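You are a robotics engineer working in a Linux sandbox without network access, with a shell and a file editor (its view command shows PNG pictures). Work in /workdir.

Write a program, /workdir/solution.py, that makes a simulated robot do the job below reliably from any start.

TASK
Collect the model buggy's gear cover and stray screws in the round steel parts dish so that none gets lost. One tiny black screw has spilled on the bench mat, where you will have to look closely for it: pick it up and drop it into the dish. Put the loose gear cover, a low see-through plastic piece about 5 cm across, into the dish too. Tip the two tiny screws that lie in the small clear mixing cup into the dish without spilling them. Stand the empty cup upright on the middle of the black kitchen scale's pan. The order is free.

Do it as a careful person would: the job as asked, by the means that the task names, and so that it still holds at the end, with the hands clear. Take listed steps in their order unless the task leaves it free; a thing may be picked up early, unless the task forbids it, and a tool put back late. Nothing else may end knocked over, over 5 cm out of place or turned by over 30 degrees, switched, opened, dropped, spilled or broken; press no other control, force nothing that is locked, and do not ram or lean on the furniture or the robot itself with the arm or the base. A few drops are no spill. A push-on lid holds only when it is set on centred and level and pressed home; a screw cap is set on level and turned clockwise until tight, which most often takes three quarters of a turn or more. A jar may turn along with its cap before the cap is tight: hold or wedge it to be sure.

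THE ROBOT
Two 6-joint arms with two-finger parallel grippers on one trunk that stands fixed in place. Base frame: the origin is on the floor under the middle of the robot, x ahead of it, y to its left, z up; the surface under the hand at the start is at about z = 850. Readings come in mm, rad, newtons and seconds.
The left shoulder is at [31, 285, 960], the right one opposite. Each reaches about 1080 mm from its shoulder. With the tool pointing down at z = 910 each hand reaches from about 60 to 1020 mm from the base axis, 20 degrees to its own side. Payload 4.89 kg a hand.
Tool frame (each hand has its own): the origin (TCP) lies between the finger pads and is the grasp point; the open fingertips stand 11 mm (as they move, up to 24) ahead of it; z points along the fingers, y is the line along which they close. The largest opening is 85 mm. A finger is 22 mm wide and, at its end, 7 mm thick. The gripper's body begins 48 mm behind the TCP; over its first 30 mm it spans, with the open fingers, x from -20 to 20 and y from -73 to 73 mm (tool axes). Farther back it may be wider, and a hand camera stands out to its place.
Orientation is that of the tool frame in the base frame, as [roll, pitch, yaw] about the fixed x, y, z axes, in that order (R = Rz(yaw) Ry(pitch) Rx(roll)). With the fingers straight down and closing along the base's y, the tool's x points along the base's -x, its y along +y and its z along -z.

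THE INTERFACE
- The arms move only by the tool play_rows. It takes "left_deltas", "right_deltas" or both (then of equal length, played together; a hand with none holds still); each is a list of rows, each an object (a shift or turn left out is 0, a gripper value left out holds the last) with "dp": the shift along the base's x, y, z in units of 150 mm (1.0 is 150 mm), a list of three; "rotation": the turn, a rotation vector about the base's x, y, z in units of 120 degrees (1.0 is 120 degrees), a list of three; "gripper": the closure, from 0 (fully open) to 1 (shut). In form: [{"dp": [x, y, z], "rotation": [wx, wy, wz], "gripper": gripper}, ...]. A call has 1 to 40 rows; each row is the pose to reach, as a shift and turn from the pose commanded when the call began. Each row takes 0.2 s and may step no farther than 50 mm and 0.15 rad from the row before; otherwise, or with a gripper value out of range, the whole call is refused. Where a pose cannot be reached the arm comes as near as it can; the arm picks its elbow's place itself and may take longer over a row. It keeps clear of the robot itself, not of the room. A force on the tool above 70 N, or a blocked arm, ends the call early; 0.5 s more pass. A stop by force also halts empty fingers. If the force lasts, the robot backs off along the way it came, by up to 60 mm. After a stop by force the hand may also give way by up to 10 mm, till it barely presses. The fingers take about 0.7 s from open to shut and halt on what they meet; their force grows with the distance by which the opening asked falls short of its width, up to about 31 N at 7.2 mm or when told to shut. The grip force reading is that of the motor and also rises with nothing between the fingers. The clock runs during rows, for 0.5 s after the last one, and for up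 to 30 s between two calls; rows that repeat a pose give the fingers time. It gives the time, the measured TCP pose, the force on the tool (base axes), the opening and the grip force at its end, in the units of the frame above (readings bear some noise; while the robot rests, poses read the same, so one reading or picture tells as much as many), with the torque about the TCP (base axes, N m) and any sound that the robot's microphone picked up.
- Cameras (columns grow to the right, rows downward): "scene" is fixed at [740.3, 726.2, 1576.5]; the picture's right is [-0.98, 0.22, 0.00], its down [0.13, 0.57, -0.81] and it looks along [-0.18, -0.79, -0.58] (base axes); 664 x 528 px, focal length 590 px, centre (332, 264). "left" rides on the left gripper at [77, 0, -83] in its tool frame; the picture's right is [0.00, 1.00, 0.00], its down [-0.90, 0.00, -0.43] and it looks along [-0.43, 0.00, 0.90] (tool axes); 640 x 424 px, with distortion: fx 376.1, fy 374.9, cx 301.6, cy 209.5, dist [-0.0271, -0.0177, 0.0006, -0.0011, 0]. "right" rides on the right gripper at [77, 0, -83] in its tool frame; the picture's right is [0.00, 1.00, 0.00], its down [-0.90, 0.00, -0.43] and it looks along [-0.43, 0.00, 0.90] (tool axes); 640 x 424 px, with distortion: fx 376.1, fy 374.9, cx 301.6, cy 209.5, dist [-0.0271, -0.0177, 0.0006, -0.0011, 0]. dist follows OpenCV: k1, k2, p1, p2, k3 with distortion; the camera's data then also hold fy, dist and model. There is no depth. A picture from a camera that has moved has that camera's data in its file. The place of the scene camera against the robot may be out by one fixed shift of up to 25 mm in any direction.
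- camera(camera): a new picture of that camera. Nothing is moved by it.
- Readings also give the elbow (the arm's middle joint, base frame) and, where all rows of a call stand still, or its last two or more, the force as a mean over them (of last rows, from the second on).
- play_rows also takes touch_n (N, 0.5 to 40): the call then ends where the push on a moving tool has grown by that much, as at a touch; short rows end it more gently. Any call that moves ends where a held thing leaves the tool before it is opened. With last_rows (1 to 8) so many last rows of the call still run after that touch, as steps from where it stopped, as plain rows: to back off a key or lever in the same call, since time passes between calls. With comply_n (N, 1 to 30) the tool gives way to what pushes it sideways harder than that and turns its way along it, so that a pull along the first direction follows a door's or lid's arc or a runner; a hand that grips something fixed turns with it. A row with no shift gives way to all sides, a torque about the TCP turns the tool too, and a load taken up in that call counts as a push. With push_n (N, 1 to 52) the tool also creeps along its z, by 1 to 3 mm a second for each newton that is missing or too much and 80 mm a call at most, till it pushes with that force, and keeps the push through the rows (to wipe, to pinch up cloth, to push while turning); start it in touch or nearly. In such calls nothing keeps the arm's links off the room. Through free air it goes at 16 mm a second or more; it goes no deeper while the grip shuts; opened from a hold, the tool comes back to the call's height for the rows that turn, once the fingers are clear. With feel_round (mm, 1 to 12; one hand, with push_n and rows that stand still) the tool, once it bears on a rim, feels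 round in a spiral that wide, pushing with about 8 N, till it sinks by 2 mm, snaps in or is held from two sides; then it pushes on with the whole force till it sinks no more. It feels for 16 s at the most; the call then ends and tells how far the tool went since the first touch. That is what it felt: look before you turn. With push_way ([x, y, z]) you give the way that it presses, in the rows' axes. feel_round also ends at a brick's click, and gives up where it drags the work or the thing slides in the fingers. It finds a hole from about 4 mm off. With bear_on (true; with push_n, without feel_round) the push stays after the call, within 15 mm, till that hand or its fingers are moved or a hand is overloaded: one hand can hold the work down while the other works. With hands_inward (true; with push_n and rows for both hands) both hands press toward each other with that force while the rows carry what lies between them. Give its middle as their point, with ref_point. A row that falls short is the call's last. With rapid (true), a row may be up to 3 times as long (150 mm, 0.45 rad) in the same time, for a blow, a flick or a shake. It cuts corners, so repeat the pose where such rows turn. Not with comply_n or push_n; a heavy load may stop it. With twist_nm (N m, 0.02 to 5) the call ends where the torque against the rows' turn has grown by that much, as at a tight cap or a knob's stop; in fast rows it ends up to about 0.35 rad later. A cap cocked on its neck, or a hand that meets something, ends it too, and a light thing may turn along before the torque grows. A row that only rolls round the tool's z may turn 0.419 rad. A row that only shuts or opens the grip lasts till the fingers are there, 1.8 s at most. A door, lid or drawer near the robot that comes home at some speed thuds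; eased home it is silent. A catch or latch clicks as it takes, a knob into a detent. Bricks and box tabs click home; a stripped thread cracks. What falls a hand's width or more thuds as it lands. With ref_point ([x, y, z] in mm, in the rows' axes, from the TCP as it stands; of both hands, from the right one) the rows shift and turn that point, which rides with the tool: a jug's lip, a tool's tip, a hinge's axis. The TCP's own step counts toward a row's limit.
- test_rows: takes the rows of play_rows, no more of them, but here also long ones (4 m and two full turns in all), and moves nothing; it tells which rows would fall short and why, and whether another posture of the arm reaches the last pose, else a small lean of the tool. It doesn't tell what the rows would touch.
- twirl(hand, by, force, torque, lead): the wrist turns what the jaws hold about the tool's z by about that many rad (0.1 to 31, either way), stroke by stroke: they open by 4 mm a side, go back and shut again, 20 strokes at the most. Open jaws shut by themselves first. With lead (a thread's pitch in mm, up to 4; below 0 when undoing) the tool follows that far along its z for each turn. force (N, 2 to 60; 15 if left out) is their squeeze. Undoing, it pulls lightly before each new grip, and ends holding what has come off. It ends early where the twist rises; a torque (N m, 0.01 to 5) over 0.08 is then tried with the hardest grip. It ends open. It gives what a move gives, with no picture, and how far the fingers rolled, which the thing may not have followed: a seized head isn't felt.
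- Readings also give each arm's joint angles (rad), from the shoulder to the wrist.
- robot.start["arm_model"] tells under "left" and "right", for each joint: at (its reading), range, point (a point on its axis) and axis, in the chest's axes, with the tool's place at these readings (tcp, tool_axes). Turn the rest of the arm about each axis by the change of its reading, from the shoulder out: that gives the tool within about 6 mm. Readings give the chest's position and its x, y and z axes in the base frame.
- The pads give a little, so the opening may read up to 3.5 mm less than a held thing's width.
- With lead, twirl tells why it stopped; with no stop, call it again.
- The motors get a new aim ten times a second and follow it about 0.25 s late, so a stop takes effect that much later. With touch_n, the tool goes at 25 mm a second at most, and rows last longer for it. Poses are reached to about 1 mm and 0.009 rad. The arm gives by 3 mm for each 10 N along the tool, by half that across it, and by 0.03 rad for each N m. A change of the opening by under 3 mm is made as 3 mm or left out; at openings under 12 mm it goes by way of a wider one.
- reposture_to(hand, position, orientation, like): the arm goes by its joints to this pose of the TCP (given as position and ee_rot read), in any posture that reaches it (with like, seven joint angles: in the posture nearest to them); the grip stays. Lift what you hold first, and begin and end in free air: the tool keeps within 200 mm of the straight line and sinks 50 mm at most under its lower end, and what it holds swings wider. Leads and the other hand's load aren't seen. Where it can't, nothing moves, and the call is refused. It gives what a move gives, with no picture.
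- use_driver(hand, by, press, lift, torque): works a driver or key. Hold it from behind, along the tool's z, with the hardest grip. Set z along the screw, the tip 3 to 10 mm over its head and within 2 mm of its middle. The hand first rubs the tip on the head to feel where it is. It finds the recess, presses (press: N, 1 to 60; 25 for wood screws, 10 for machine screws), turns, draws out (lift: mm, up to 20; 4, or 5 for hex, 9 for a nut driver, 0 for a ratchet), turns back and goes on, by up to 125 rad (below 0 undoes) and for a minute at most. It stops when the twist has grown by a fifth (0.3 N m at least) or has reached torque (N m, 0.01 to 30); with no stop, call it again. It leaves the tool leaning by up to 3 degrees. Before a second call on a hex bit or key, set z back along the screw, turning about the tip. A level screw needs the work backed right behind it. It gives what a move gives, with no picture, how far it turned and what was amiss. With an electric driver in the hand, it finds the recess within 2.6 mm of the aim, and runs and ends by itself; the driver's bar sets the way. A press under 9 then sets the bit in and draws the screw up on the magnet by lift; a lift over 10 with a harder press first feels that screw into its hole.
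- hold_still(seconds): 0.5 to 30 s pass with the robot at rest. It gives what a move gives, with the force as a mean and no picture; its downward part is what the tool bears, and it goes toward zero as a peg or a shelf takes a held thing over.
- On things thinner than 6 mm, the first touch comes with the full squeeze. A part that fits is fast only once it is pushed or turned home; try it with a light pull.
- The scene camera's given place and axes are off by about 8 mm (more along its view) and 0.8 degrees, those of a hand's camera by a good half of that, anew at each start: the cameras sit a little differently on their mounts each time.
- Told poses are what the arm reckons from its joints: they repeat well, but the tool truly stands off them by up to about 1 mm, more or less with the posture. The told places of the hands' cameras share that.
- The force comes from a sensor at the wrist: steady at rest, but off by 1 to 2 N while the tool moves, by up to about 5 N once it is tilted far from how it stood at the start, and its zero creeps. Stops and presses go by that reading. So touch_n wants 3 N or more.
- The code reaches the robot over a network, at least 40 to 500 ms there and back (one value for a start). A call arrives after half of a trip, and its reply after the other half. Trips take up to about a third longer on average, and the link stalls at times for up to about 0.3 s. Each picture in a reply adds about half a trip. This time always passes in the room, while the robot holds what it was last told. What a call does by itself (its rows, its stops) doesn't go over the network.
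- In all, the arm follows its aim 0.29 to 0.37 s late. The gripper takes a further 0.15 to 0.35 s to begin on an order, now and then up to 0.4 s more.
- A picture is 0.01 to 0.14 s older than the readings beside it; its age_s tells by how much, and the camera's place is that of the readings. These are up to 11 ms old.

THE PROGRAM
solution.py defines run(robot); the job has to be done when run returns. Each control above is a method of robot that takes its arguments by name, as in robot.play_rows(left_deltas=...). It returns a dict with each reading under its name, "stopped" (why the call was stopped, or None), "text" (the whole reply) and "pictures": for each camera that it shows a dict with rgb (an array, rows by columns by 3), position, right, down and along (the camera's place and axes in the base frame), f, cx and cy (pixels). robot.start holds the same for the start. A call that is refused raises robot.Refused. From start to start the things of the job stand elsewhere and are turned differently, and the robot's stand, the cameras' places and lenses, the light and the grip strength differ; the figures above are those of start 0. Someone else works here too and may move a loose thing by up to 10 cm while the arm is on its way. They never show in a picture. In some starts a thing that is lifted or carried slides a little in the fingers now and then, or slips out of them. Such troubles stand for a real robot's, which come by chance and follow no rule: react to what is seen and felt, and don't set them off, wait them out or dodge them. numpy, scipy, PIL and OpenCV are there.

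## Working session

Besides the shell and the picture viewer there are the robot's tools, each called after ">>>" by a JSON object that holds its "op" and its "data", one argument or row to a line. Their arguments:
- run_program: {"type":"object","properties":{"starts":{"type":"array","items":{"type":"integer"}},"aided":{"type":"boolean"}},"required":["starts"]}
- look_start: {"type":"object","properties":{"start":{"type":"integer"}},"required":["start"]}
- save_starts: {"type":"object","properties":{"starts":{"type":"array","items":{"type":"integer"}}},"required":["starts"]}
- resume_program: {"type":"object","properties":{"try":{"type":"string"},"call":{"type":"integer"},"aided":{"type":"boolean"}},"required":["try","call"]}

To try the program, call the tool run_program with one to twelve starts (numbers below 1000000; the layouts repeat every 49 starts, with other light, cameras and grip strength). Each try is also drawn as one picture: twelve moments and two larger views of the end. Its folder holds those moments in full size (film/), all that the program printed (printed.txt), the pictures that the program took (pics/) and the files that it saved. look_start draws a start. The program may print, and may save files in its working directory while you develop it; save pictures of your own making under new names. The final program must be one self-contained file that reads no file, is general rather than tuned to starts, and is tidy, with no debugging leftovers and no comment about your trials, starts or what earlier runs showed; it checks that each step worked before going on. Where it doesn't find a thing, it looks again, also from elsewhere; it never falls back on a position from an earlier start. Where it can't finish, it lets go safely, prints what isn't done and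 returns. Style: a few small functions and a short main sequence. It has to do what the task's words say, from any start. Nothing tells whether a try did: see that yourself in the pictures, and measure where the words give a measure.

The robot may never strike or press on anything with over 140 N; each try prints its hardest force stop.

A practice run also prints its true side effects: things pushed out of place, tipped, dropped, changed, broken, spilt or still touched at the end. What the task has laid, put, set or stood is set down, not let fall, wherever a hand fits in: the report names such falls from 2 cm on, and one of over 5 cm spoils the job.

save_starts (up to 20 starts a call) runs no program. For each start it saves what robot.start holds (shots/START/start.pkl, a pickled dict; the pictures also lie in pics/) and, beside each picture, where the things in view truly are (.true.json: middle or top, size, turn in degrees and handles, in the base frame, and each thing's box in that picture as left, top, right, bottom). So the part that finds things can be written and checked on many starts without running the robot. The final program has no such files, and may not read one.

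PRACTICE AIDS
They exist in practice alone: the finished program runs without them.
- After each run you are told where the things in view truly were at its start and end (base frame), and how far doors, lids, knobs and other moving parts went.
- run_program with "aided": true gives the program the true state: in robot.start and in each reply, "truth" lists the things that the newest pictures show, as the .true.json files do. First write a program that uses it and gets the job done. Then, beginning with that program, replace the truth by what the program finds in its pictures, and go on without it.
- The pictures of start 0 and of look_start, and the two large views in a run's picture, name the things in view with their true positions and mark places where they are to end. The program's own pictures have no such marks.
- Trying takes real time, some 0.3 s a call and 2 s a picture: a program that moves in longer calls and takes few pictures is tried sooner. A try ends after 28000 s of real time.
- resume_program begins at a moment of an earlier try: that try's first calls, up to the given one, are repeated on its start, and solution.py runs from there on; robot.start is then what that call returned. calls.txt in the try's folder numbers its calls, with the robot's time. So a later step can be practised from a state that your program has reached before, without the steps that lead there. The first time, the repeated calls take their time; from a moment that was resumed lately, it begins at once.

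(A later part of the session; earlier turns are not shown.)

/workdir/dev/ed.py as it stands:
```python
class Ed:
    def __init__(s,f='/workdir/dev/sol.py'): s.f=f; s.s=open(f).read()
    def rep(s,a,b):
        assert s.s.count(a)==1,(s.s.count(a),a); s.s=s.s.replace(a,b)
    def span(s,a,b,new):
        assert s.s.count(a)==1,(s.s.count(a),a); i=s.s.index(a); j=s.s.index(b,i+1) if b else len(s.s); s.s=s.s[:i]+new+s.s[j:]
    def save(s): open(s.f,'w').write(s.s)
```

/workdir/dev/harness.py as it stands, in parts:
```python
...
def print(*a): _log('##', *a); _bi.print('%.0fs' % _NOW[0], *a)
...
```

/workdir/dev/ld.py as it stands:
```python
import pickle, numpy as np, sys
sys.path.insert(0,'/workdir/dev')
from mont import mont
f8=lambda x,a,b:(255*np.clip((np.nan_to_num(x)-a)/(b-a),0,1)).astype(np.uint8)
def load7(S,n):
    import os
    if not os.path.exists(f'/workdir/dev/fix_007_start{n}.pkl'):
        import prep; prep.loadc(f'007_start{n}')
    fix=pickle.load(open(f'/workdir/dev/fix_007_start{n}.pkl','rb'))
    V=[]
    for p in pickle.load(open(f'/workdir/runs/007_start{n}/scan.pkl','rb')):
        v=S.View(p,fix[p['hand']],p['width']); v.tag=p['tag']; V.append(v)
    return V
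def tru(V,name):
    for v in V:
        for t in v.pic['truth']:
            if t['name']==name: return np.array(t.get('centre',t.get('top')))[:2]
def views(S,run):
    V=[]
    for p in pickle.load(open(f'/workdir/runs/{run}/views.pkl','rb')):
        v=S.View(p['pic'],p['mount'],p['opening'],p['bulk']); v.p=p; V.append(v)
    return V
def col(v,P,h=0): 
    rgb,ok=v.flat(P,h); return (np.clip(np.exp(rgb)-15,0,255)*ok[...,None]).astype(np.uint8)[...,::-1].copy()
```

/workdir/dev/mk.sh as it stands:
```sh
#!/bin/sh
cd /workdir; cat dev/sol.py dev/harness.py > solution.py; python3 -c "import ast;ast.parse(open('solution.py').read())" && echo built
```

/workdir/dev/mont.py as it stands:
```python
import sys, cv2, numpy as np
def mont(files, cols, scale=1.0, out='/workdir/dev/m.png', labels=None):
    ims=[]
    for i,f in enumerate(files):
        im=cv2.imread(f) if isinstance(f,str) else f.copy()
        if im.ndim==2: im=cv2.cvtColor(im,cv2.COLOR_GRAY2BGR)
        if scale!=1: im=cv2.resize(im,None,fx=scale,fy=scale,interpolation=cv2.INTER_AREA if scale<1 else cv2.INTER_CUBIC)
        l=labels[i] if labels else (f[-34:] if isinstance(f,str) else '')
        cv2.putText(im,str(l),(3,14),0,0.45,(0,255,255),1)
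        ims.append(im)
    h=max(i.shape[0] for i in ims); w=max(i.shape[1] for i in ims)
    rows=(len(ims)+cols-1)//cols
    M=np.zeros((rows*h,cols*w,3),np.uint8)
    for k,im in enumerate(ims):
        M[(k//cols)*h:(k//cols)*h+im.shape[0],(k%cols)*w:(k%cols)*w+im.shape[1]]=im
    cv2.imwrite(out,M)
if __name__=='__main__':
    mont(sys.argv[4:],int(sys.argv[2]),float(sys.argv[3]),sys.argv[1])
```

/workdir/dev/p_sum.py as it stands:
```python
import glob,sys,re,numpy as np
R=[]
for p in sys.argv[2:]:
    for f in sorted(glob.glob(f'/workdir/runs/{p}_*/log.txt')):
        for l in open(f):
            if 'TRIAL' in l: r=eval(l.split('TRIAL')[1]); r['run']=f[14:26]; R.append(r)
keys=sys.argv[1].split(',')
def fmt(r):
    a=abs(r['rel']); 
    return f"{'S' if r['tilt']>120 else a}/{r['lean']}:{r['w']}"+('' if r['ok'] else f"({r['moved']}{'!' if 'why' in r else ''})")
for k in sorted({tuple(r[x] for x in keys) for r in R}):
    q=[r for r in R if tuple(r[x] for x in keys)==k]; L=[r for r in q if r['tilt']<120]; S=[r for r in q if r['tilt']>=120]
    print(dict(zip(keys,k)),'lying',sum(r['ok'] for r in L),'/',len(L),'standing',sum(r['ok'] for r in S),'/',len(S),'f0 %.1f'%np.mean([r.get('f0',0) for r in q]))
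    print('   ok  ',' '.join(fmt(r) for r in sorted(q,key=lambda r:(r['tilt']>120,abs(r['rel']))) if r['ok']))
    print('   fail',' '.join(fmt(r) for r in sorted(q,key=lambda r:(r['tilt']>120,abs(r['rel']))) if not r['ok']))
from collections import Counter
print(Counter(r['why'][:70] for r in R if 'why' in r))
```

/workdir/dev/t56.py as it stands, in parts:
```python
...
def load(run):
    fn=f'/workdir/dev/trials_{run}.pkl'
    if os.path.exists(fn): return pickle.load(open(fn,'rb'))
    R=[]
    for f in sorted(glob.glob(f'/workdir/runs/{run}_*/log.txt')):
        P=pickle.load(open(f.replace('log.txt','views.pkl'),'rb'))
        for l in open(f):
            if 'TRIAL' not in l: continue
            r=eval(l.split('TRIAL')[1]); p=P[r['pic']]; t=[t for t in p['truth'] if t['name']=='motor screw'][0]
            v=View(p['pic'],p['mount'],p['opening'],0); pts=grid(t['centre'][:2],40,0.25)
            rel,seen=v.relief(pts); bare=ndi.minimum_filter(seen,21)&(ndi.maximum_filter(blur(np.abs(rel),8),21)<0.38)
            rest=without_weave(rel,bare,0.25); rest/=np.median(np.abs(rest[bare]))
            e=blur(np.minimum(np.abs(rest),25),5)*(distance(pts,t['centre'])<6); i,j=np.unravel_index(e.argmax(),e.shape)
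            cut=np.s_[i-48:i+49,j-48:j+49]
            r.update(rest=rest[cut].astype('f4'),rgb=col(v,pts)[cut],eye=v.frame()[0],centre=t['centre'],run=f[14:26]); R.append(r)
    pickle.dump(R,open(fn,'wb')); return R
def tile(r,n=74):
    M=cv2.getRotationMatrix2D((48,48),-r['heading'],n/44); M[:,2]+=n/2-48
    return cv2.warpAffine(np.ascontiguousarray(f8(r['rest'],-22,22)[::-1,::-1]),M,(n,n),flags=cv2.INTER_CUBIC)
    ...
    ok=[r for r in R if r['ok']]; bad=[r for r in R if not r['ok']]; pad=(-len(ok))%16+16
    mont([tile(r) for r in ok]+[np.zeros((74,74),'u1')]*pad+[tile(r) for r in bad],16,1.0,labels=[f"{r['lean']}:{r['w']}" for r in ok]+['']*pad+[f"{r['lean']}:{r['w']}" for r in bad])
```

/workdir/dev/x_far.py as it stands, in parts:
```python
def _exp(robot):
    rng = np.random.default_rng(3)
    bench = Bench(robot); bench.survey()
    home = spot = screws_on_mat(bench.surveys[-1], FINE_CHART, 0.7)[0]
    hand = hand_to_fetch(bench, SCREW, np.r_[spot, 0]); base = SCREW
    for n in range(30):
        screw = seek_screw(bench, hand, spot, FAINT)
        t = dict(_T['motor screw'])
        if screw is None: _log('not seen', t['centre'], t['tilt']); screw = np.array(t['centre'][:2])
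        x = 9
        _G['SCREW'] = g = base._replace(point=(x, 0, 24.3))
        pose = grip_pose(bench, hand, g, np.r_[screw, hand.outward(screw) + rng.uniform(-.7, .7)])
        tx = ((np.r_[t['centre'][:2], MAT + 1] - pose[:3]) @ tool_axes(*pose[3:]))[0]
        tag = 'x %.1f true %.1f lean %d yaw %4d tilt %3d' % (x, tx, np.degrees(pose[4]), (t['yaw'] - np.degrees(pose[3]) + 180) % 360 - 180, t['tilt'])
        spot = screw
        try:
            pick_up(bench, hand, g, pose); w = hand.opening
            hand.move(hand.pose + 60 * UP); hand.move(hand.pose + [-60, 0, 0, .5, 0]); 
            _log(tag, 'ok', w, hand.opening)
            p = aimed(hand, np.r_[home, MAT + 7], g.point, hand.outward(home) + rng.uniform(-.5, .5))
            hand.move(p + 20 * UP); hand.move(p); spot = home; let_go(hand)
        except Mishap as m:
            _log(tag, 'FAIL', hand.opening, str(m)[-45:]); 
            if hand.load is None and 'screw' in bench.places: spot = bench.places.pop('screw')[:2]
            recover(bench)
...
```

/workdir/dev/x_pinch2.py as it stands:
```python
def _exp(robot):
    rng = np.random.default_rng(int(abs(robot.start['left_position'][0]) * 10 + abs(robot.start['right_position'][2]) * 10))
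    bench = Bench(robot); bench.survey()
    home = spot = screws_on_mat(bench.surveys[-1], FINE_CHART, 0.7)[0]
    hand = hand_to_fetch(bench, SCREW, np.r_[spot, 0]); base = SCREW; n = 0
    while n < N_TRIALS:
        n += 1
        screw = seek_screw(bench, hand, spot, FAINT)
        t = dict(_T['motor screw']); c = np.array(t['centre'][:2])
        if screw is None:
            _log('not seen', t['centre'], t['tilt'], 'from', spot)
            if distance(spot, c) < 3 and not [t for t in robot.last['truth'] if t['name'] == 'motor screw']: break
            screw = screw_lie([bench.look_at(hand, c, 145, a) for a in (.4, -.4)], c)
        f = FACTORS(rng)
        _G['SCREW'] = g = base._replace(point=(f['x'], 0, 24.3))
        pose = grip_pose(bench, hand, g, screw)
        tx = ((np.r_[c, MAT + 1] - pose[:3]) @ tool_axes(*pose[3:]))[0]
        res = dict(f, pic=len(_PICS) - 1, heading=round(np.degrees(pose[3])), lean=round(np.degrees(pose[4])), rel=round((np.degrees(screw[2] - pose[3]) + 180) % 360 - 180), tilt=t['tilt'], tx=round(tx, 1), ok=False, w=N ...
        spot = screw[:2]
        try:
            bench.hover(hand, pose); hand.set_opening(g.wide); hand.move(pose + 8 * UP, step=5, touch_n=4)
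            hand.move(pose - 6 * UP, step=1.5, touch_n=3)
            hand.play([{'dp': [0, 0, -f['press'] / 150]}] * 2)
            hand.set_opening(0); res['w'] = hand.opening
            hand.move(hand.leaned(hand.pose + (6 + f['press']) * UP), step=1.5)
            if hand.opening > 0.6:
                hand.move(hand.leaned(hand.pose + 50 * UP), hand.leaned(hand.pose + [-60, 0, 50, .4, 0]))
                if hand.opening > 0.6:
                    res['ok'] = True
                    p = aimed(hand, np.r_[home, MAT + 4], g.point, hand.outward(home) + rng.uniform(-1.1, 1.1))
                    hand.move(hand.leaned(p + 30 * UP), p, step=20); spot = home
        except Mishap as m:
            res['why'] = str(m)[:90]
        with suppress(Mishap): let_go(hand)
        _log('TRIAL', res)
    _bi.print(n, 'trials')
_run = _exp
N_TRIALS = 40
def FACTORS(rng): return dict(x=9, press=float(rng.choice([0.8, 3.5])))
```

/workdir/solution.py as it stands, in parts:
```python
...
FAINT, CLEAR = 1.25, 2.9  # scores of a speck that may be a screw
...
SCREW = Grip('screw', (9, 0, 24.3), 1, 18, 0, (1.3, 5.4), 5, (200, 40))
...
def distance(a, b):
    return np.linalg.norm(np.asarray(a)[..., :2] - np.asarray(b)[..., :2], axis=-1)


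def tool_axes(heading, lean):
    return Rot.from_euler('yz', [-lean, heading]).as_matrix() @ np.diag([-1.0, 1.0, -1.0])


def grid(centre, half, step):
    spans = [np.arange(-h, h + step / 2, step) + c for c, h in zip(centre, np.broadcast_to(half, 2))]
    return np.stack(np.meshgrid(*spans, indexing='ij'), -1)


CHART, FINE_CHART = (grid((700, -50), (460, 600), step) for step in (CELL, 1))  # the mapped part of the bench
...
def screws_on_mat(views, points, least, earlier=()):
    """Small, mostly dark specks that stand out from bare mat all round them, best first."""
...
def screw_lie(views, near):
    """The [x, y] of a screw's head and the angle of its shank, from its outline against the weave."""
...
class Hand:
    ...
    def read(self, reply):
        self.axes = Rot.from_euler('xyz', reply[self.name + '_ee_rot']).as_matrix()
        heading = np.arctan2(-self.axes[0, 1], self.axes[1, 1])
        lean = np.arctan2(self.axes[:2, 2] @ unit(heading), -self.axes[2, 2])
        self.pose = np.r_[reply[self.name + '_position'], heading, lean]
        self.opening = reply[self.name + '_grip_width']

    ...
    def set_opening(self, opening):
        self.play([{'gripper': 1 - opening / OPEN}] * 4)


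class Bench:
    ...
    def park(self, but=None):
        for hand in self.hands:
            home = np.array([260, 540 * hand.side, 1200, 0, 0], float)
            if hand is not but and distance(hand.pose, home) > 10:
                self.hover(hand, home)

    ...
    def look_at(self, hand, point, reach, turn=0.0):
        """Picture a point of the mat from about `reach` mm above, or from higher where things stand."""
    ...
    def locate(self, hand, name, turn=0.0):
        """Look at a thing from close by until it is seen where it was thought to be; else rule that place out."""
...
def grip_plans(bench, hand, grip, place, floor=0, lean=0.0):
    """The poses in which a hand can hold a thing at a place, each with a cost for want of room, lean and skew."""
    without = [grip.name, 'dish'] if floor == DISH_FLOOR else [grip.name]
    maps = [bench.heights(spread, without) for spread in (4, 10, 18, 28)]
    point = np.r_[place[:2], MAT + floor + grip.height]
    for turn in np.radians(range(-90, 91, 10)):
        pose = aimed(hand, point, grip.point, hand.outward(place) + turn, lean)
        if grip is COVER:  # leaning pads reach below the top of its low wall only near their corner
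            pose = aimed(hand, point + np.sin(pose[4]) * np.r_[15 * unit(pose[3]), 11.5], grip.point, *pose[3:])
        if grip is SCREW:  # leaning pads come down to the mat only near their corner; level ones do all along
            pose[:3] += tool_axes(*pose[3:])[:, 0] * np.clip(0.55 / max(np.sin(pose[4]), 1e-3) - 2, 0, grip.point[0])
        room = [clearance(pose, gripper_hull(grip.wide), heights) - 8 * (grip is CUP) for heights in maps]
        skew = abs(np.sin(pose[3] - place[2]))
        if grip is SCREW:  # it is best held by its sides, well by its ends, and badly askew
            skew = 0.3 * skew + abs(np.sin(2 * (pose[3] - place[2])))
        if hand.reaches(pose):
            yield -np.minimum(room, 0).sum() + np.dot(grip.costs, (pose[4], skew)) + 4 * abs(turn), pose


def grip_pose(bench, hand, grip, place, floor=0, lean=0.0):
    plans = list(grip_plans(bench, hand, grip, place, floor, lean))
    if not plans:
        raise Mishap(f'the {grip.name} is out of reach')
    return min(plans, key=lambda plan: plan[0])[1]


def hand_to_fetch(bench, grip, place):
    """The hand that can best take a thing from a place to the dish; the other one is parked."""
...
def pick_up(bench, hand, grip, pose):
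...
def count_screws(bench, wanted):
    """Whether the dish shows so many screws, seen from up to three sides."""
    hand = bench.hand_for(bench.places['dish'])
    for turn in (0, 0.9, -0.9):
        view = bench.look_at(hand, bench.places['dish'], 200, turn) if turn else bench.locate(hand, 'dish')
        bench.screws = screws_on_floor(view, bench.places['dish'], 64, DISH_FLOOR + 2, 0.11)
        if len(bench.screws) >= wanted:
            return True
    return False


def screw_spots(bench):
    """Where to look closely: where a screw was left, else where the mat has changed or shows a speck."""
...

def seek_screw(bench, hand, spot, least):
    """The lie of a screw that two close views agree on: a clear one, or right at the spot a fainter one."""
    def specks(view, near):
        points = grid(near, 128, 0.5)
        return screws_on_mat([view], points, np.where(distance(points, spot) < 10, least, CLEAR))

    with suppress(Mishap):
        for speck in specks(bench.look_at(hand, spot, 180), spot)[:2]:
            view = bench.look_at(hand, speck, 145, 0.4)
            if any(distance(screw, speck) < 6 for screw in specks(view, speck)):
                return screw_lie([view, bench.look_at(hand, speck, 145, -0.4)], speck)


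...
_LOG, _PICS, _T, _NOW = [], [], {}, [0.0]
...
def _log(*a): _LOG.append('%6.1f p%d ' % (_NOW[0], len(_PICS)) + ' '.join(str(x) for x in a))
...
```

```bash
cd /workdir; head -14 runs/033_start83/log.txt | cut -c1-200; grep -n "TRIAL\|not seen" runs/033_start74/log.txt | cut -c1-170 | head -14;  grep "TRIAL\|not seen" runs/033_start72/log.txt | cut -c1-150 | tail -14; ls runs/033_start83/pics | grep json | sed -n 28,32p
```

```text
  35.5 p12 mount [ 3.4 -2.3  1.3  1.1 -0.5  5.5]
  71.8 p24 mount [ 0.2  0.7 -3.3  4.3  0.   1.6]
  71.8 p24 find dish 24 [ 578. -424.    0.] score 0.87 err [-2. -1.]
  71.8 p24 find scale 24 [588. 190.   0.] score 0.86 err [-2.  0.]
  71.8 p24 find cup 24 [548.  58.   0.] score 0.64 err [ 0. -2.]
  71.8 p24 find cover 24 [796.  32.   0.] score 0.72 err [0. 2.]
  71.8 p24 specks 24 0.7 [ 774. -155.] [ 480. -142.] [922. -46.] [2.  1.9 1.9] err None
 107.8 p25 specks 1 1.25 [ 773.5 -154.5] [1.9 1.7 1.2] err [-149.5 -109.5]
 112.1 p26 specks 1 1.25 [ 773.5 -154. ] [1.5 1.4 1.3] err [-149.5 -109. ]
 118.3 p27 grip pose screw right [ 772. -155.  875.   40.    0.] turn 20 [1, 1, 1, 1]
 125.4 p27 grip 18 18.0
 129.7 p27 touch [ 772. -155.  869.   40.    0.] [ 772. -154.  874.   40.    0.]
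 133.7 p27 grip 0 0.0
 137.9 p27 grip 16.0 16.0
15: 134.1 p27 TRIAL {'x': 9, 'press': 0.8, 'pic': 26, 'heading': 43, 'lean': 9, 'rel': -3, 'tilt': 74, 'tx': np.float64(6.2), 'ok': True, 'w': 4.4, 'sweep': 0, 'moved': 0
23: 171.9 p30 TRIAL {'x': 9, 'press': 0.8, 'pic': 29, 'heading': -17, 'lean': 11, 'rel': -3, 'tilt': 74, 'tx': np.float64(7.1), 'ok': True, 'w': 4.4, 'sweep': 0, 'moved':
32: 204.9 p33 TRIAL {'x': 9, 'press': 0.8, 'pic': 32, 'heading': 43, 'lean': 10, 'rel': -83, 'tilt': 74, 'tx': np.float64(7.4), 'ok': False, 'w': 4.4, 'sweep': 0, 'moved'
40: 235.0 p36 TRIAL {'x': 9, 'press': 0.8, 'pic': 35, 'heading': 23, 'lean': 10, 'rel': -93, 'tilt': 74, 'tx': np.float64(7.0), 'ok': False, 'w': None, 'sweep': 0, 'moved
48: 272.0 p39 TRIAL {'x': 9, 'press': 3.5, 'pic': 38, 'heading': 23, 'lean': 10, 'rel': 87, 'tilt': 74, 'tx': np.float64(7.0), 'ok': True, 'w': 1.6, 'sweep': 0, 'moved': 
56: 307.1 p42 TRIAL {'x': 9, 'press': 0.8, 'pic': 41, 'heading': 44, 'lean': 10, 'rel': -94, 'tilt': 74, 'tx': np.float64(7.5), 'ok': False, 'w': 0.0, 'sweep': 0, 'moved'
64: 345.8 p45 TRIAL {'x': 9, 'press': 3.5, 'pic': 44, 'heading': -6, 'lean': 10, 'rel': -4, 'tilt': 74, 'tx': np.float64(7.4), 'ok': True, 'w': 4.4, 'sweep': 0, 'moved': 
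72: 385.6 p48 TRIAL {'x': 9, 'press': 3.5, 'pic': 47, 'heading': 54, 'lean': 11, 'rel': -174, 'tilt': 74, 'tx': np.float64(9.5), 'ok': True, 'w': 4.4, 'sweep': 0, 'moved'
82: 420.9 p51 TRIAL {'x': 9, 'press': 3.5, 'pic': 50, 'heading': 33, 'lean': 9, 'rel': 177, 'tilt': 74, 'tx': np.float64(8.3), 'ok': False, 'w': 4.4, 'sweep': 0, 'moved':
84: 424.1 p52 not seen [886.0, -69.0, 852.0] 74 from [920.5 -46.9]
90: 452.6 p54 TRIAL {'x': 9, 'press': 0.8, 'pic': 53, 'heading': 43, 'lean': 0, 'rel': -3, 'tilt': 74, 'tx': np.float64(-1.7), 'ok': False, 'w': 0.0, 'sweep': 0, 'moved':
92: 455.6 p55 not seen [886.0, -69.0, 852.0] 74 from [884.5 -69.9]
98: 484.2 p57 TRIAL {'x': 9, 'press': 3.5, 'pic': 56, 'heading': -37, 'lean': 0, 'rel': -3, 'tilt': 74, 'tx': np.float64(-2.3), 'ok': False, 'w': 0.0, 'sweep': 0, 'moved'
100: 488.4 p58 not seen [886.0, -69.0, 852.0] 74 from [882.6 -69.7]
1347.2 p111 TRIAL {'x': 9, 'press': 3.5, 'pic': 110, 'heading': -39, 'lean': 0, 'rel': -91, 'tilt': 180, 'tx': np.float64(1.3), 'ok': True, 'w': 4.8, 
1391.5 p114 TRIAL {'x': 9, 'press': 3.5, 'pic': 113, 'heading': -6, 'lean': 15, 'rel': -94, 'tilt': 74, 'tx': np.float64(7.8), 'ok': False, 'w': 1.1, 
1395.6 p115 not seen [855.0, 4.0, 852.0] 74 from [924.1  -6. ]
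1434.4 p117 TRIAL {'x': 9, 'press': 0.8, 'pic': 116, 'heading': -58, 'lean': 0, 'rel': -172, 'tilt': 74, 'tx': np.float64(1.3), 'ok': True, 'w': 4.8, 
1437.8 p118 not seen [932.0, -3.0, 853.0] 180 from [922.   4.]
1478.8 p120 TRIAL {'x': 9, 'press': 3.5, 'pic': 119, 'heading': -36, 'lean': 15, 'rel': -4, 'tilt': 180, 'tx': np.float64(8.4), 'ok': True, 'w': 2.5, 
1519.2 p123 TRIAL {'x': 9, 'press': 0.8, 'pic': 122, 'heading': -56, 'lean': 15, 'rel': 86, 'tilt': 180, 'tx': np.float64(9.6), 'ok': True, 'w': 2.5, 
1565.0 p126 TRIAL {'x': 9, 'press': 3.5, 'pic': 125, 'heading': -46, 'lean': 13, 'rel': 176, 'tilt': 180, 'tx': np.float64(9.1), 'ok': True, 'w': 2.5,
1608.8 p129 TRIAL {'x': 9, 'press': 0.8, 'pic': 128, 'heading': 14, 'lean': 17, 'rel': 6, 'tilt': 180, 'tx': np.float64(8.3), 'ok': True, 'w': 2.5, 's
1648.2 p132 TRIAL {'x': 9, 'press': 0.8, 'pic': 131, 'heading': -46, 'lean': 14, 'rel': -4, 'tilt': 180, 'tx': np.float64(8.1), 'ok': False, 'w': 2.5,
1697.1 p135 TRIAL {'x': 9, 'press': 3.5, 'pic': 134, 'heading': -35, 'lean': 17, 'rel': 85, 'tilt': 74, 'tx': np.float64(8.8), 'ok': True, 'w': 5.9, '
1740.5 p138 TRIAL {'x': 9, 'press': 3.5, 'pic': 137, 'heading': -6, 'lean': 15, 'rel': 6, 'tilt': 74, 'tx': np.float64(8.0), 'ok': False, 'w': 5.3, 's
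1780.2 p141 TRIAL {'x': 9, 'press': 0.8, 'pic': 140, 'heading': -36, 'lean': 15, 'rel': 86, 'tilt': 74, 'tx': np.float64(8.5), 'ok': False, 'w': 1.1, 
1818.7 p144 TRIAL {'x': 9, 'press': 3.5, 'pic': 143, 'heading': -31, 'lean': 17, 'rel': -79, 'tilt': 74, 'tx': np.float64(8.2), 'ok': False, 'w': 0.0,
065_right.json
069_right.json
074_right.json
090_right.json
094_right.json
```

```bash
cd /workdir/dev; cat > t59.py <<'E'
from t56 import *
R=[r for r in load(sys.argv[1]) if r['tilt']<120 and r['lean']>0 and 'start83' not in r['run']]
R.sort(key=lambda r:abs(r['rel']))
ok=[r for r in R if r['ok']]; bad=[r for r in R if not r['ok']]; pad=(-len(ok))%12+12
def t(r):
    im=cv2.cvtColor(tile(r,100),cv2.COLOR_GRAY2BGR); a=np.radians(r['rel']); cv2.line(im,(int(50-36*np.sin(a)),int(50-36*np.cos(a))),(int(50-48*np.sin(a)),int(50-48*np.cos(a))),(0,0,255),2)
    cv2.putText(im,f"{r['tx']} p{r['press']}",(2,97),0,.4,(0,255,0),1); return im
mont([t(r) for r in ok]+[np.zeros((74,74),'u1')]*pad+[t(r) for r in bad],12,1.0,labels=[f"{r['lean']}:{r['w']}" for r in ok]+['']*pad+[f"{r['lean']}:{r['w']}" for r in bad])
E
sed -i "s/t=\[t for t in p\['truth'\] if t\['name'\]=='motor screw'\]\[0\]/t=([t for t in p['truth'] if t['name']=='motor screw']+[None])[0]\n            if t is None or 'start83' in f and run=='033': continue/" t56.py; python3 t59.py 033
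```

```text
(no output)
```

View /workdir/dev/m.png

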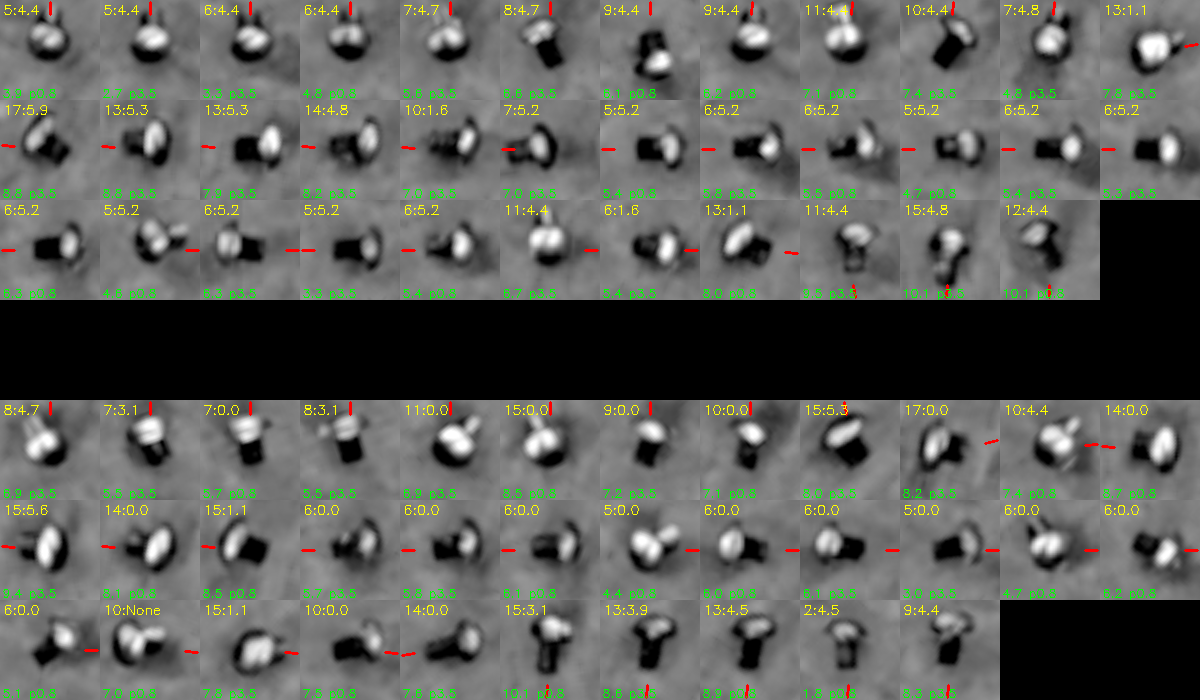

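```bash
cd /workdir/dev; python3 - <<'E'
from t56 import *
R=load('032')
for p in (0.8,5.0):
  for ok in (True,False):
    q=[r for r in R if r['press']==p and r['ok']==ok and r['w'] is not None and r['tilt']<120]
    print(p,ok,' '.join(f"{r['w']}:{r['f0']:.0f}>{r['fz']:.0f}" for r in sorted(q,key=lambda r:r['w'])))
E
```

```text
0.8 True 1.1:3>5 1.6:3>6 1.7:3>6 2.5:3>7 2.9:2>5 4.3:2>6 4.3:3>4 4.3:2>6 4.4:2>4 4.4:2>4 4.4:3>5 4.4:3>3 4.4:3>4 4.4:2>3 4.5:4>5 4.5:4>3 4.5:3>4 4.7:4>4 4.8:4>6 4.8:4>4 4.8:4>3 4.8:3>6 4.8:3>5 4.8:2>4 4.8:2>4 4.8:1>2 4.8:2>5 4.8:1>3 4.9:2>-0 4.9:2>4 4.9:3>4 4.9:2>3 5.2:2>3 5.2:2>4 5.2:1>4 5.2:2>3 5.2:2>3 5.2:3>6 5.2:3>3 5.3:4>4 5.9:3>4 5.9:2>4 6.0:2>4
0.8 False 0.0:2>4 0.0:3>9 0.0:4>6 0.0:3>8 0.0:4>8 0.0:4>8 0.0:4>10 0.0:3>7 0.0:4>6 0.0:2>4 0.0:2>7 0.0:2>8 0.0:3>5 0.0:3>7 0.0:2>7 0.0:3>7 0.0:3>9 0.0:2>10 0.0:4>8 0.0:3>10 0.0:3>10 0.0:2>8 0.0:3>5 3.1:3>6 3.2:1>4 3.2:1>5 3.9:3>5 4.3:3>6 4.4:2>3 4.8:3>3 4.8:1>2 5.6:2>2 5.9:3>3
5.0 True 1.6:9>12 1.7:9>10 2.3:8>10 4.3:8>9 4.3:8>9 4.3:9>9 4.3:7>7 4.3:8>8 4.3:8>9 4.3:9>10 4.4:8>10 4.4:8>11 4.4:9>9 4.4:9>11 4.4:8>8 4.4:9>11 4.5:9>10 4.5:9>8 4.5:9>11 4.7:9>10 4.7:9>10 4.7:9>10 4.7:9>9 4.7:9>10 4.7:9>11 4.7:9>10 4.7:8>10 4.7:8>9 4.8:8>9 4.8:8>10 4.8:7>10 4.8:7>7 4.9:7>10 4.9:8>8 4.9:8>11 4.9:8>8 4.9:7>10 5.2:7>8 5.2:7>7 5.2:7>8 5.2:8>9 5.2:8>10 5.2:7>8 5.2:9>10 5.2:9>9 5.2:8>9 5.3:9>11 5.3:8>10 5.6:7>8 5.9:8>8 6.0:9>10 6.0:8>8
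5.0 False 0.0:9>13 0.0:8>12 0.0:8>12 0.0:7>13 0.0:7>9 0.0:7>8 0.0:7>11 0.0:7>13 0.0:8>8 0.0:8>12 0.0:8>11 0.0:8>13 1.1:8>12 1.1:8>11 1.7:8>9 2.3:8>9 2.8:9>8 3.1:9>9 3.1:8>10 3.9:8>9 4.3:8>10 4.4:8>8 4.5:9>10 4.9:7>8 5.2:8>9 5.2:8>10 5.7:10>9 5.7:8>8 5.9:8>8
```

```bash
cd /workdir/dev; python3 - <<'E'
from ed import Ed
e=Ed()
e.span('def seek_screw(','    bench.locate(hand, \'dish\')\n    dish = bench.places[\'dish\']\n    point = np.r_[dish[:2] + 22','''def seek_screw(bench, spot, least):
    """The lie of a screw that two close views agree on: a clear one, or right at the spot a fainter one."""
    def specks(near, reach, turn):
        views.append(bench.look_at(hand, near, reach, turn))
        points = grid(near, 128, 0.5)
        return screws_on_mat(views[-1:], points, np.where(distance(points, spot) < 10, least, CLEAR))

    hand, views = hand_to_fetch(bench, SCREW, np.r_[spot, 0]), []
    with suppress(Mishap):
        for speck in specks(spot, 180, 0)[:2]:
            for screw in specks(speck, 145, 0.3):
                if distance(screw, speck) < 6:
                    return screw_lie([views[0], views[-1]], screw)


def fetch_screw(bench):
    """Find a screw on the mat and drop it into the dish from just above its floor; False if none is found."""
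    for spot, least in screw_spots(bench):
        screw = seek_screw(bench, spot, least)
        if screw is not None:
            break
    else:
        return False
    bench.places['screw'] = screw
    hand = hand_to_fetch(bench, SCREW, screw)
    screw = screw_lie([bench.look_at(hand, screw, 140, turn) for turn in (0.6, -0.6)], screw[:2])
    pick_up(bench, hand, SCREW, grip_pose(bench, hand, SCREW, screw))
''')
e.rep('''            pose[:3] += tool_axes(*pose[3:])[:, 0] * np.clip(0.55 / max(np.sin(pose[4]), 1e-3) - 2, 0, grip.point[0])
''','''            pose[:3] += tool_axes(*pose[3:])[:, 0] * np.clip(0.2 / max(pose[4], 1e-3) - 1.5, 0, grip.point[0])
''')
e.save()
s=open('x_pinch2.py').read()
s=s.replace("""    home = spot = screws_on_mat(bench.surveys[-1], FINE_CHART, 0.7)[0]
    hand = hand_to_fetch(bench, SCREW, np.r_[spot, 0]); base = SCREW; n = 0
""","""    home = spot = np.array(_T['kitchen scale pan']['top'][:2]) + [315, -235]
    hand = bench.hands[1]; bench.park(but=hand); base = SCREW; n = 0
""")
a=s.index("        screw = seek_screw"); b=s.index("        f = FACTORS")
s=s[:a]+"""        try:
            views = [bench.look_at(hand, spot, 140, a) for a in (.6, -.6)]
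            if not [t for t in robot.last['truth'] if t['name'] == 'motor screw']:
                bench.look_at(hand, spot, 300)
                if not [t for t in robot.last['truth'] if t['name'] == 'motor screw']: break
            t = dict(_T['motor screw']); c = np.array(t['centre'][:2])
            if distance(c, spot) > 14: views = [bench.look_at(hand, c, 140, a) for a in (.6, -.6)]
        except Mishap as m: _log('lost', m); break
        screw = screw_lie(views, c)
        stuck = stuck + 1 if distance(c, home) > 25 else 0
        if stuck > 4: break
"""+s[b:]
s=s.replace("n = 0\n","n = stuck = 0\n").replace("sweep=0, moved=0","sweep=0, moved=round(distance(c, home))")
s=s.replace("hand.set_opening(0); res['w']","res['dx'] = round(float(((hand.pose - pose)[:3] @ tool_axes(*pose[3:]))[0]), 1)\n            hand.set_opening(0); res['w']")
s=s.replace("rng.uniform(-1.1, 1.1)","rng.uniform(-.5, .5)").replace("MAT + 4]","MAT + rng.choice([4, 4, 9])]")
s=s.replace("x=9, press=float(rng.choice([0.8, 3.5]))","x=float(rng.choice([9, 10, 11])), press=2.5").replace("N_TRIALS = 40","N_TRIALS = 45").replace("tx=round(tx, 1)","tx=round(float(tx), 1)")
open('x_pinch2.py','w').write(s)
E
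cd ..; sh dev/mk.sh; cat dev/x_pinch2.py >> solution.py
```

```text
built
```

>>> {"op": "run_program", "data": {
  "starts": [132,133,121,123],
  "aided": true
}}

```text
start 132: the program ran to its end; ended at 1731 s after 894 calls; force stops 0; side effects: cross wrench was pushed out of place; picture: runs/034_start132/film.png
truly, at the start (base frame, mm): steel parts dish middle [580.0, -423.0, 871.0], turned -138.0 degrees; clear gear cover middle [796.0, 30.0, 858.0], turned -39.0 degrees; mixing cup middle [548.0, 60.0, 878.0], turned -131.0 degrees; kitchen scale pan top [608.0, 190.0, 868.0], turned -90.0 degrees; kitchen scale tare button middle [504.0, 135.0, 869.0], slid to -0.0 (shut 0.0, open 2.0); kitchen scale middle [590.0, 190.0, 859.0], turned -90.0 degrees; ribbed front wheel middle [790.0, 100.0, 877.0], turned 0.0 degrees
truly, at the end (base frame, mm): motor screw middle [926.0, -42.0, 852.0], turned 19.0 degrees; steel parts dish middle [580.0, -423.0, 871.0], turned -138.0 degrees; clear gear cover middle [796.0, 30.0, 858.0], turned -39.0 degrees; mixing cup middle [548.0, 60.0, 878.0], turned -131.0 degrees; kitchen scale pan top [608.0, 190.0, 868.0], turned -90.0 degrees; cross wrench middle [891.0, -51.0, 855.0], turned -70.0 degrees; body clip middle [970.0, -60.0, 850.0], turned 165.0 degrees; pinion gear middle [892.0, -6.0, 854.0], turned 110.0 degrees; body clip middle [985.0, -54.0, 850.0], turned 169.0 degrees; antenna tube middle [907.0, 62.0, 852.0], turned -111.0 degrees; wheel nut middle [967.0, 98.0, 880.0], turned 0.0 degrees; rear axle middle [967.0, 104.0, 880.0], turned to -0.0 degrees (shut 0.0, open 360.0); spiked rear wheel middle [967.0, 105.0, 880.0], turned 0.0 degrees; ribbed front wheel middle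 [790.0, 100.0, 877.0], turned 0.0 degrees; brushed motor middle [840.0, -220.0, 866.0], turned -90.0 degrees; run-in stand switch middle [942.0, -248.0, 880.0], slid to 0.0 (shut 0.0, open 8.0)
truly, parts that move: kitchen scale tare button slides from 0 (shut) to 2 (open) mm: -0 at the start, -0 to -0 on the way, -0 at the end; servo tester switch slides from 0 (shut) to 8 (open) mm: 0 at the start, 0 to 0 on the way, 0 at the end; servo tester knob turns from -70 (shut) to 70 (open) degrees: -0 at the start, -0 to -0 on the way, -0 at the end; front suspension arm turns from -2 (shut) to 11 (open) degrees: -0.1 at the start, -0.1 to -0.1 on the way, -0.1 at the end; tie rod slides from -7 (shut) to 7 (open) mm: -0 at the start, -0 to -0 on the way, -0 at the end; steering bellcrank turns from -25 (shut) to 25 (open) degrees: -0 at the start, -0 to -0 on the way, -0 at the end; front suspension arm turns from -2 (shut) to 11 (open) degrees: -0.1 at the start, -0.1 to -0.1 on the way, -0.1 at the end; steering bellcrank turns from -25 (shut) to 25 (open) degrees: -0 at the start, -0 to -0 on the way, -0 at the end
45 trials
end 1731s 126 pics

start 133: the program ran to its end; ended at 1835 s after 901 calls; force stops 0; side effects: pinion was pushed out of place; picture: runs/034_start133/film.png
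truly, at the start (base frame, mm): steel parts dish middle [570.0, -373.0, 871.0], turned -101.0 degrees; clear gear cover middle [999.0, -181.0, 858.0], turned -152.0 degrees; mixing cup middle [489.0, -134.0, 878.0], turned 154.0 degrees; kitchen scale pan top [608.0, 140.0, 868.0], turned -90.0 degrees; kitchen scale tare button middle [504.0, 85.0, 869.0], slid to -0.0 (shut 0.0, open 2.0); battery pack middle [760.0, -360.0, 858.0], turned -102.0 degrees; battery pack middle [765.0, -430.0, 858.0], turned -10.0 degrees; kitchen scale middle [590.0, 140.0, 859.0], turned -90.0 degrees; battery pack middle [830.0, -400.0, 858.0], turned -82.0 degrees; brushed motor middle [840.0, -270.0, 866.0], turned -90.0 degrees; brushed motor middle [855.0, -325.0, 866.0], turned -90.0 degrees
truly, at the end (base frame, mm): motor screw middle [929.0, -95.0, 853.0], turned 168.0 degrees; steel parts dish middle [570.0, -373.0, 871.0], turned -101.0 degrees; clear gear cover middle [999.0, -181.0, 858.0], turned -152.0 degrees; mixing cup middle [489.0, -134.0, 878.0], turned 154.0 degrees; kitchen scale pan top [608.0, 140.0, 868.0], turned -90.0 degrees; pinion gear middle [914.0, -110.0, 854.0], turned -49.0 degrees; body clip middle [970.0, -110.0, 850.0], turned 165.0 degrees; body clip middle [985.0, -104.0, 850.0], turned 169.0 degrees; cross wrench middle [865.0, -129.0, 855.0], turned -104.0 degrees; antenna tube middle [907.0, 11.0, 852.0], turned -111.0 degrees; wheel nut middle [967.0, 47.0, 880.0], turned 0.0 degrees; spiked rear wheel middle [967.0, 55.0, 880.0], turned 0.0 degrees; rear suspension arm middle [959.0, 83.0, 878.0], turned to -0.0 degrees (shut -2.0, open 11.0); ribbed front wheel middle [790.0, 50.0, 877.0], turned 0.0 degrees; steering knuckle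 middle [790.0, 59.0, 877.0], turned to -0.0 degrees (shut -25.0, open 25.0); tie rod middle [805.0, 82.0, 877.0], slid to -0.0 (shut -7.0, open 7.0)
truly, parts that move: kitchen scale tare button slides from 0 (shut) to 2 (open) mm: -0 at the start, -0 to -0 on the way, -0 at the end; servo tester switch slides from 0 (shut) to 8 (open) mm: 0 at the start, 0 to 0 on the way, 0 at the end; servo tester knob turns from -70 (shut) to 70 (open) degrees: -0 at the start, -0 to -0 on the way, -0 at the end; front suspension arm turns from -2 (shut) to 11 (open) degrees: -0.1 at the start, -0.1 to -0.1 on the way, -0.1 at the end; tie rod slides from -7 (shut) to 7 (open) mm: -0 at the start, -0 to -0 on the way, -0 at the end; steering bellcrank turns from -25 (shut) to 25 (open) degrees: -0 at the start, -0 to -0 on the way, -0 at the end; steering rack slides from -7 (shut) to 7 (open) mm: -0 at the start, -0 to -0 on the way, -0 at the end; pit stand turntable turns from 0 (shut) to 360 (open) degrees: 30 at the start, 30 to 30 on the way, 30 at the end
45 trials
end 1835s 132 pics

start 121: the program ran to its end; ended at 526 s after 239 calls; force stops 0; side effects: none; picture: runs/034_start121/film.png
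truly, at the start (base frame, mm): steel parts dish middle [533.0, -215.0, 871.0], turned -22.0 degrees; clear gear cover middle [777.0, 47.0, 858.0], turned 63.0 degrees; mixing cup middle [653.0, -54.0, 878.0], turned -24.0 degrees; kitchen scale pan top [608.0, 240.0, 868.0], turned -90.0 degrees; kitchen scale tare button middle [504.0, 185.0, 869.0], slid to -0.0 (shut 0.0, open 2.0); kitchen scale middle [590.0, 240.0, 859.0], turned -90.0 degrees; battery pack middle [760.0, -260.0, 858.0], turned -102.0 degrees; battery pack middle [765.0, -330.0, 858.0], turned -10.0 degrees; ribbed front wheel middle [790.0, 150.0, 877.0], turned 0.0 degrees; steering knuckle middle [790.0, 159.0, 877.0], turned to -0.0 degrees (shut -25.0, open 25.0)
truly, at the end (base frame, mm): motor screw middle [861.0, -9.0, 852.0], turned 77.0 degrees; steel parts dish middle [533.0, -215.0, 871.0], turned -22.0 degrees; clear gear cover middle [777.0, 47.0, 858.0], turned 63.0 degrees; mixing cup middle [653.0, -54.0, 878.0], turned -24.0 degrees; kitchen scale pan top [608.0, 240.0, 868.0], turned -90.0 degrees; cross wrench middle [865.0, -29.0, 855.0], turned -104.0 degrees; pinion gear middle [892.0, 44.0, 854.0], turned 110.0 degrees; body clip middle [970.0, -10.0, 850.0], turned 165.0 degrees; body clip middle [985.0, -4.0, 850.0], turned 169.0 degrees; antenna tube middle [907.0, 111.0, 852.0], turned -111.0 degrees; brushed motor middle [840.0, -170.0, 866.0], turned -90.0 degrees; spiked rear wheel middle [967.0, 155.0, 880.0], turned 0.0 degrees; run-in stand switch middle [941.0, -198.0, 880.0], slid to 0.0 (shut 0.0, open 8.0); ribbed front wheel middle [790.0, 150.0, 877.0], turned 0.0 degrees; steering knuckle middle [790.0, 159.0, 877.0], turned to -0.0 degrees (shut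 -25.0, open 25.0); rear suspension arm middle [959.0, 183.0, 878.0], turned to -0.0 degrees (shut -2.0, open 11.0)
truly, parts that move: kitchen scale tare button slides from 0 (shut) to 2 (open) mm: -0 at the start, -0 to -0 on the way, -0 at the end; steering knuckle turns from -25 (shut) to 25 (open) degrees: -0 at the start, -0 to -0 on the way, -0 at the end; front suspension arm turns from -2 (shut) to 11 (open) degrees: -0.1 at the start, -0.1 to -0.1 on the way, -0.1 at the end; tie rod slides from -7 (shut) to 7 (open) mm: -0 at the start, -0 to -0 on the way, -0 at the end; servo tester switch slides from 0 (shut) to 8 (open) mm: 0 at the start, 0 to 0 on the way, 0 at the end; steering rack slides from -7 (shut) to 7 (open) mm: -0 at the start, -0 to -0 on the way, -0 at the end; servo tester knob turns from -70 (shut) to 70 (open) degrees: -0 at the start, -0 to -0 on the way, -0 at the end; front suspension arm turns from -2 (shut) to 11 (open) degrees: -0.1 at the start, -0.1 to -0.1 on the way, -0.1 at the end
11 trials
end 525s 51 pics

start 123: the program ran to its end; ended at 1741 s after 888 calls; force stops 0; side effects: none; picture: runs/034_start123/film.png
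truly, at the start (base frame, mm): steel parts dish middle [527.0, -226.0, 871.0], turned 168.0 degrees; clear gear cover middle [968.0, -163.0, 858.0], turned -145.0 degrees; mixing cup middle [663.0, 37.0, 878.0], turned 64.0 degrees; kitchen scale pan top [608.0, 190.0, 868.0], turned -90.0 degrees; kitchen scale tare button middle [504.0, 135.0, 869.0], slid to -0.0 (shut 0.0, open 2.0); kitchen scale middle [590.0, 190.0, 859.0], turned -90.0 degrees
truly, at the end (base frame, mm): motor screw middle [874.0, -12.0, 853.0], turned 128.0 degrees; steel parts dish middle [527.0, -226.0, 871.0], turned 168.0 degrees; clear gear cover middle [968.0, -163.0, 858.0], turned -145.0 degrees; mixing cup middle [663.0, 37.0, 878.0], turned 64.0 degrees; kitchen scale pan top [608.0, 190.0, 868.0], turned -90.0 degrees; pinion gear middle [892.0, -15.0, 854.0], turned 27.0 degrees; cross wrench middle [865.0, -79.0, 854.0], turned -104.0 degrees; antenna tube middle [907.0, 61.0, 852.0], turned -111.0 degrees; body clip middle [970.0, -60.0, 850.0], turned 165.0 degrees; ribbed front wheel middle [790.0, 100.0, 877.0], turned 0.0 degrees; wheel nut middle [967.0, 97.0, 880.0], turned 0.0 degrees; body clip middle [985.0, -54.0, 850.0], turned 169.0 degrees; steering knuckle middle [790.0, 109.0, 877.0], turned to -0.0 degrees (shut -25.0, open 25.0); spiked rear wheel middle [967.0, 105.0, 880.0], turned 0.0 degrees; tie rod middle [805.0, 132.0, 877.0], slid to -0.0 (shut -7.0, open 7.0); body clip middle [895.0, 158.0, 888.0], turned 92.0 degrees
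truly, parts that move: kitchen scale tare button slides from 0 (shut) to 2 (open) mm: -0 at the start, -0 to -0 on the way, -0 at the end; steering knuckle turns from -25 (shut) to 25 (open) degrees: -0 at the start, -0 to -0 on the way, -0 at the end; servo tester switch slides from 0 (shut) to 8 (open) mm: 0 at the start, 0 to 0 on the way, 0 at the end; servo tester knob turns from -70 (shut) to 70 (open) degrees: -0 at the start, -0 to -0 on the way, -0 at the end; front suspension arm turns from -2 (shut) to 11 (open) degrees: -0.1 at the start, -0.1 to -0.1 on the way, -0.1 at the end; tie rod slides from -7 (shut) to 7 (open) mm: -0 at the start, -0 to -0 on the way, -0 at the end; steering bellcrank turns from -25 (shut) to 25 (open) degrees: -0 at the start, -0 to -0 on the way, -0 at the end; front suspension arm turns from -2 (shut) to 11 (open) degrees: -0.1 at the start, -0.1 to -0.1 on the way, -0.1 at the end
45 trials
end 1741s 126 pics
```

```bash
cd /workdir; python3 dev/p_sum.py x 034; cd dev; python3 t59.py 034
```

```text
{'x': 9.0} lying 19 / 31 standing 9 / 14 f0 0.0
   ok   1/11:4.6 2/0:7.2 3/9:4.8 3/10:4.8 4/14:4.3 4/14:4.4 4/9:4.4 4/10:4.6 7/10:4.4 9/0:4.3 86/9:4.8 87/9:4.6 89/6:4.3 93/10:5.3 171/9:8.8 173/9:4.6 174/11:4.9 176/10:4.9 180/7:4.8 S/14:2.3 S/11:3.4 S/0:2.4 S/10:2.3 S/10:4.6 S/10:2.3 S/9:2.3 S/10:2.3 S/6:2.4
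   fail 1/7:0.0(1!) 3/0:0.0(64) 83/10:0.0(3!) 86/15:1.2(1!) 86/10:0.0(3!) 90/5:4.3(4!) 90/6:0.0(1!) 90/7:0.0(6) 91/5:6.0(1!) 93/10:4.8(3!) 177/0:0.0(64) 177/0:0.0(64) S/7:2.4(4!) S/9:4.4(2!) S/3:0.0(59) S/10:0.0(4) S/10:2.3(1!)
{'x': 10.0} lying 41 / 49 standing 7 / 9 f0 0.0
   ok   1/5:4.8 1/6:4.8 1/6:4.8 3/9:4.4 3/10:4.4 3/11:4.6 3/10:4.9 3/0:4.3 4/9:4.4 4/10:4.4 4/11:4.8 4/10:4.4 4/14:4.4 4/10:4.9 4/10:4.6 6/28:4.4 7/12:4.4 7/9:4.6 84/10:5.3 85/14:1.1 87/11:4.8 87/10:5.3 87/10:4.6 87/10:4.6 87/3:5.2 89/6:4.3 90/6:4.3 90/6:4.8 90/6:4.8 90/6:4.8 91/6:4.8 91/6:4.8 94/11:5.3 94/10:1.6 174/11:4.6 175/13:4.6 176/10:4.6 177/0:8.4 179/9:4.3 180/0:4.4 180/8:4.3 S/12:2.4 S/9:4.9 S/10:4.2 S/9:6.0 S/11:2.3 S/10:2.3 S/10:2.3
   fail 3/12:0.0(3!) 84/13:None(22!) 84/10:4.6(0!) 85/11:0.0(18!) 93/11:0.0(5!) 93/11:4.6(1!) 94/10:0.0(2) 179/8:0.0(1!) S/3:0.0(59) S/7:2.4(1!)
{'x': 11.0} lying 20 / 31 standing 4 / 11 f0 0.0
   ok   1/9:4.3 3/11:4.4 3/10:4.4 3/12:4.4 3/10:4.9 3/1:4.3 4/10:4.8 6/10:4.4 6/10:4.6 7/10:4.6 18/0:4.8 85/12:5.2 89/7:5.2 90/6:4.8 173/10:4.6 177/10:4.6 177/10:4.6 179/1:4.6 179/8:4.3 180/6:4.8 S/5:4.3 S/17:2.3 S/13:2.7 S/11:4.6
   fail 0/9:0.0(5!) 1/6:0.0(0!) 3/0:0.0(64) 3/10:4.4(3!) 3/12:4.4(2!) 4/16:4.3(6!) 6/16:2.3(2!) 6/10:0.0(2!) 90/0:0.0(48) 91/6:0.0(1) 94/10:0.0(1) S/10:2.3(3!) S/7:0.0(4) S/6:4.3(2!) S/8:0.0(9!) S/10:2.3(2!) S/11:2.3(1!) S/3:0.0(59)
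Counter({'stopped in row 7 (right hand): the held thing left the tool; the comma': 21, 'stopped in row 5 (right hand): the held thing left the tool; the comma': 6, 'stopped in row 6 (right hand): the held thing left the tool; the comma': 4, 'stopped in row 4 (right hand): the held thing left the tool; the comma': 3, 'stopped in row 3 (right hand): the held thing left the tool; the comma': 1})
```

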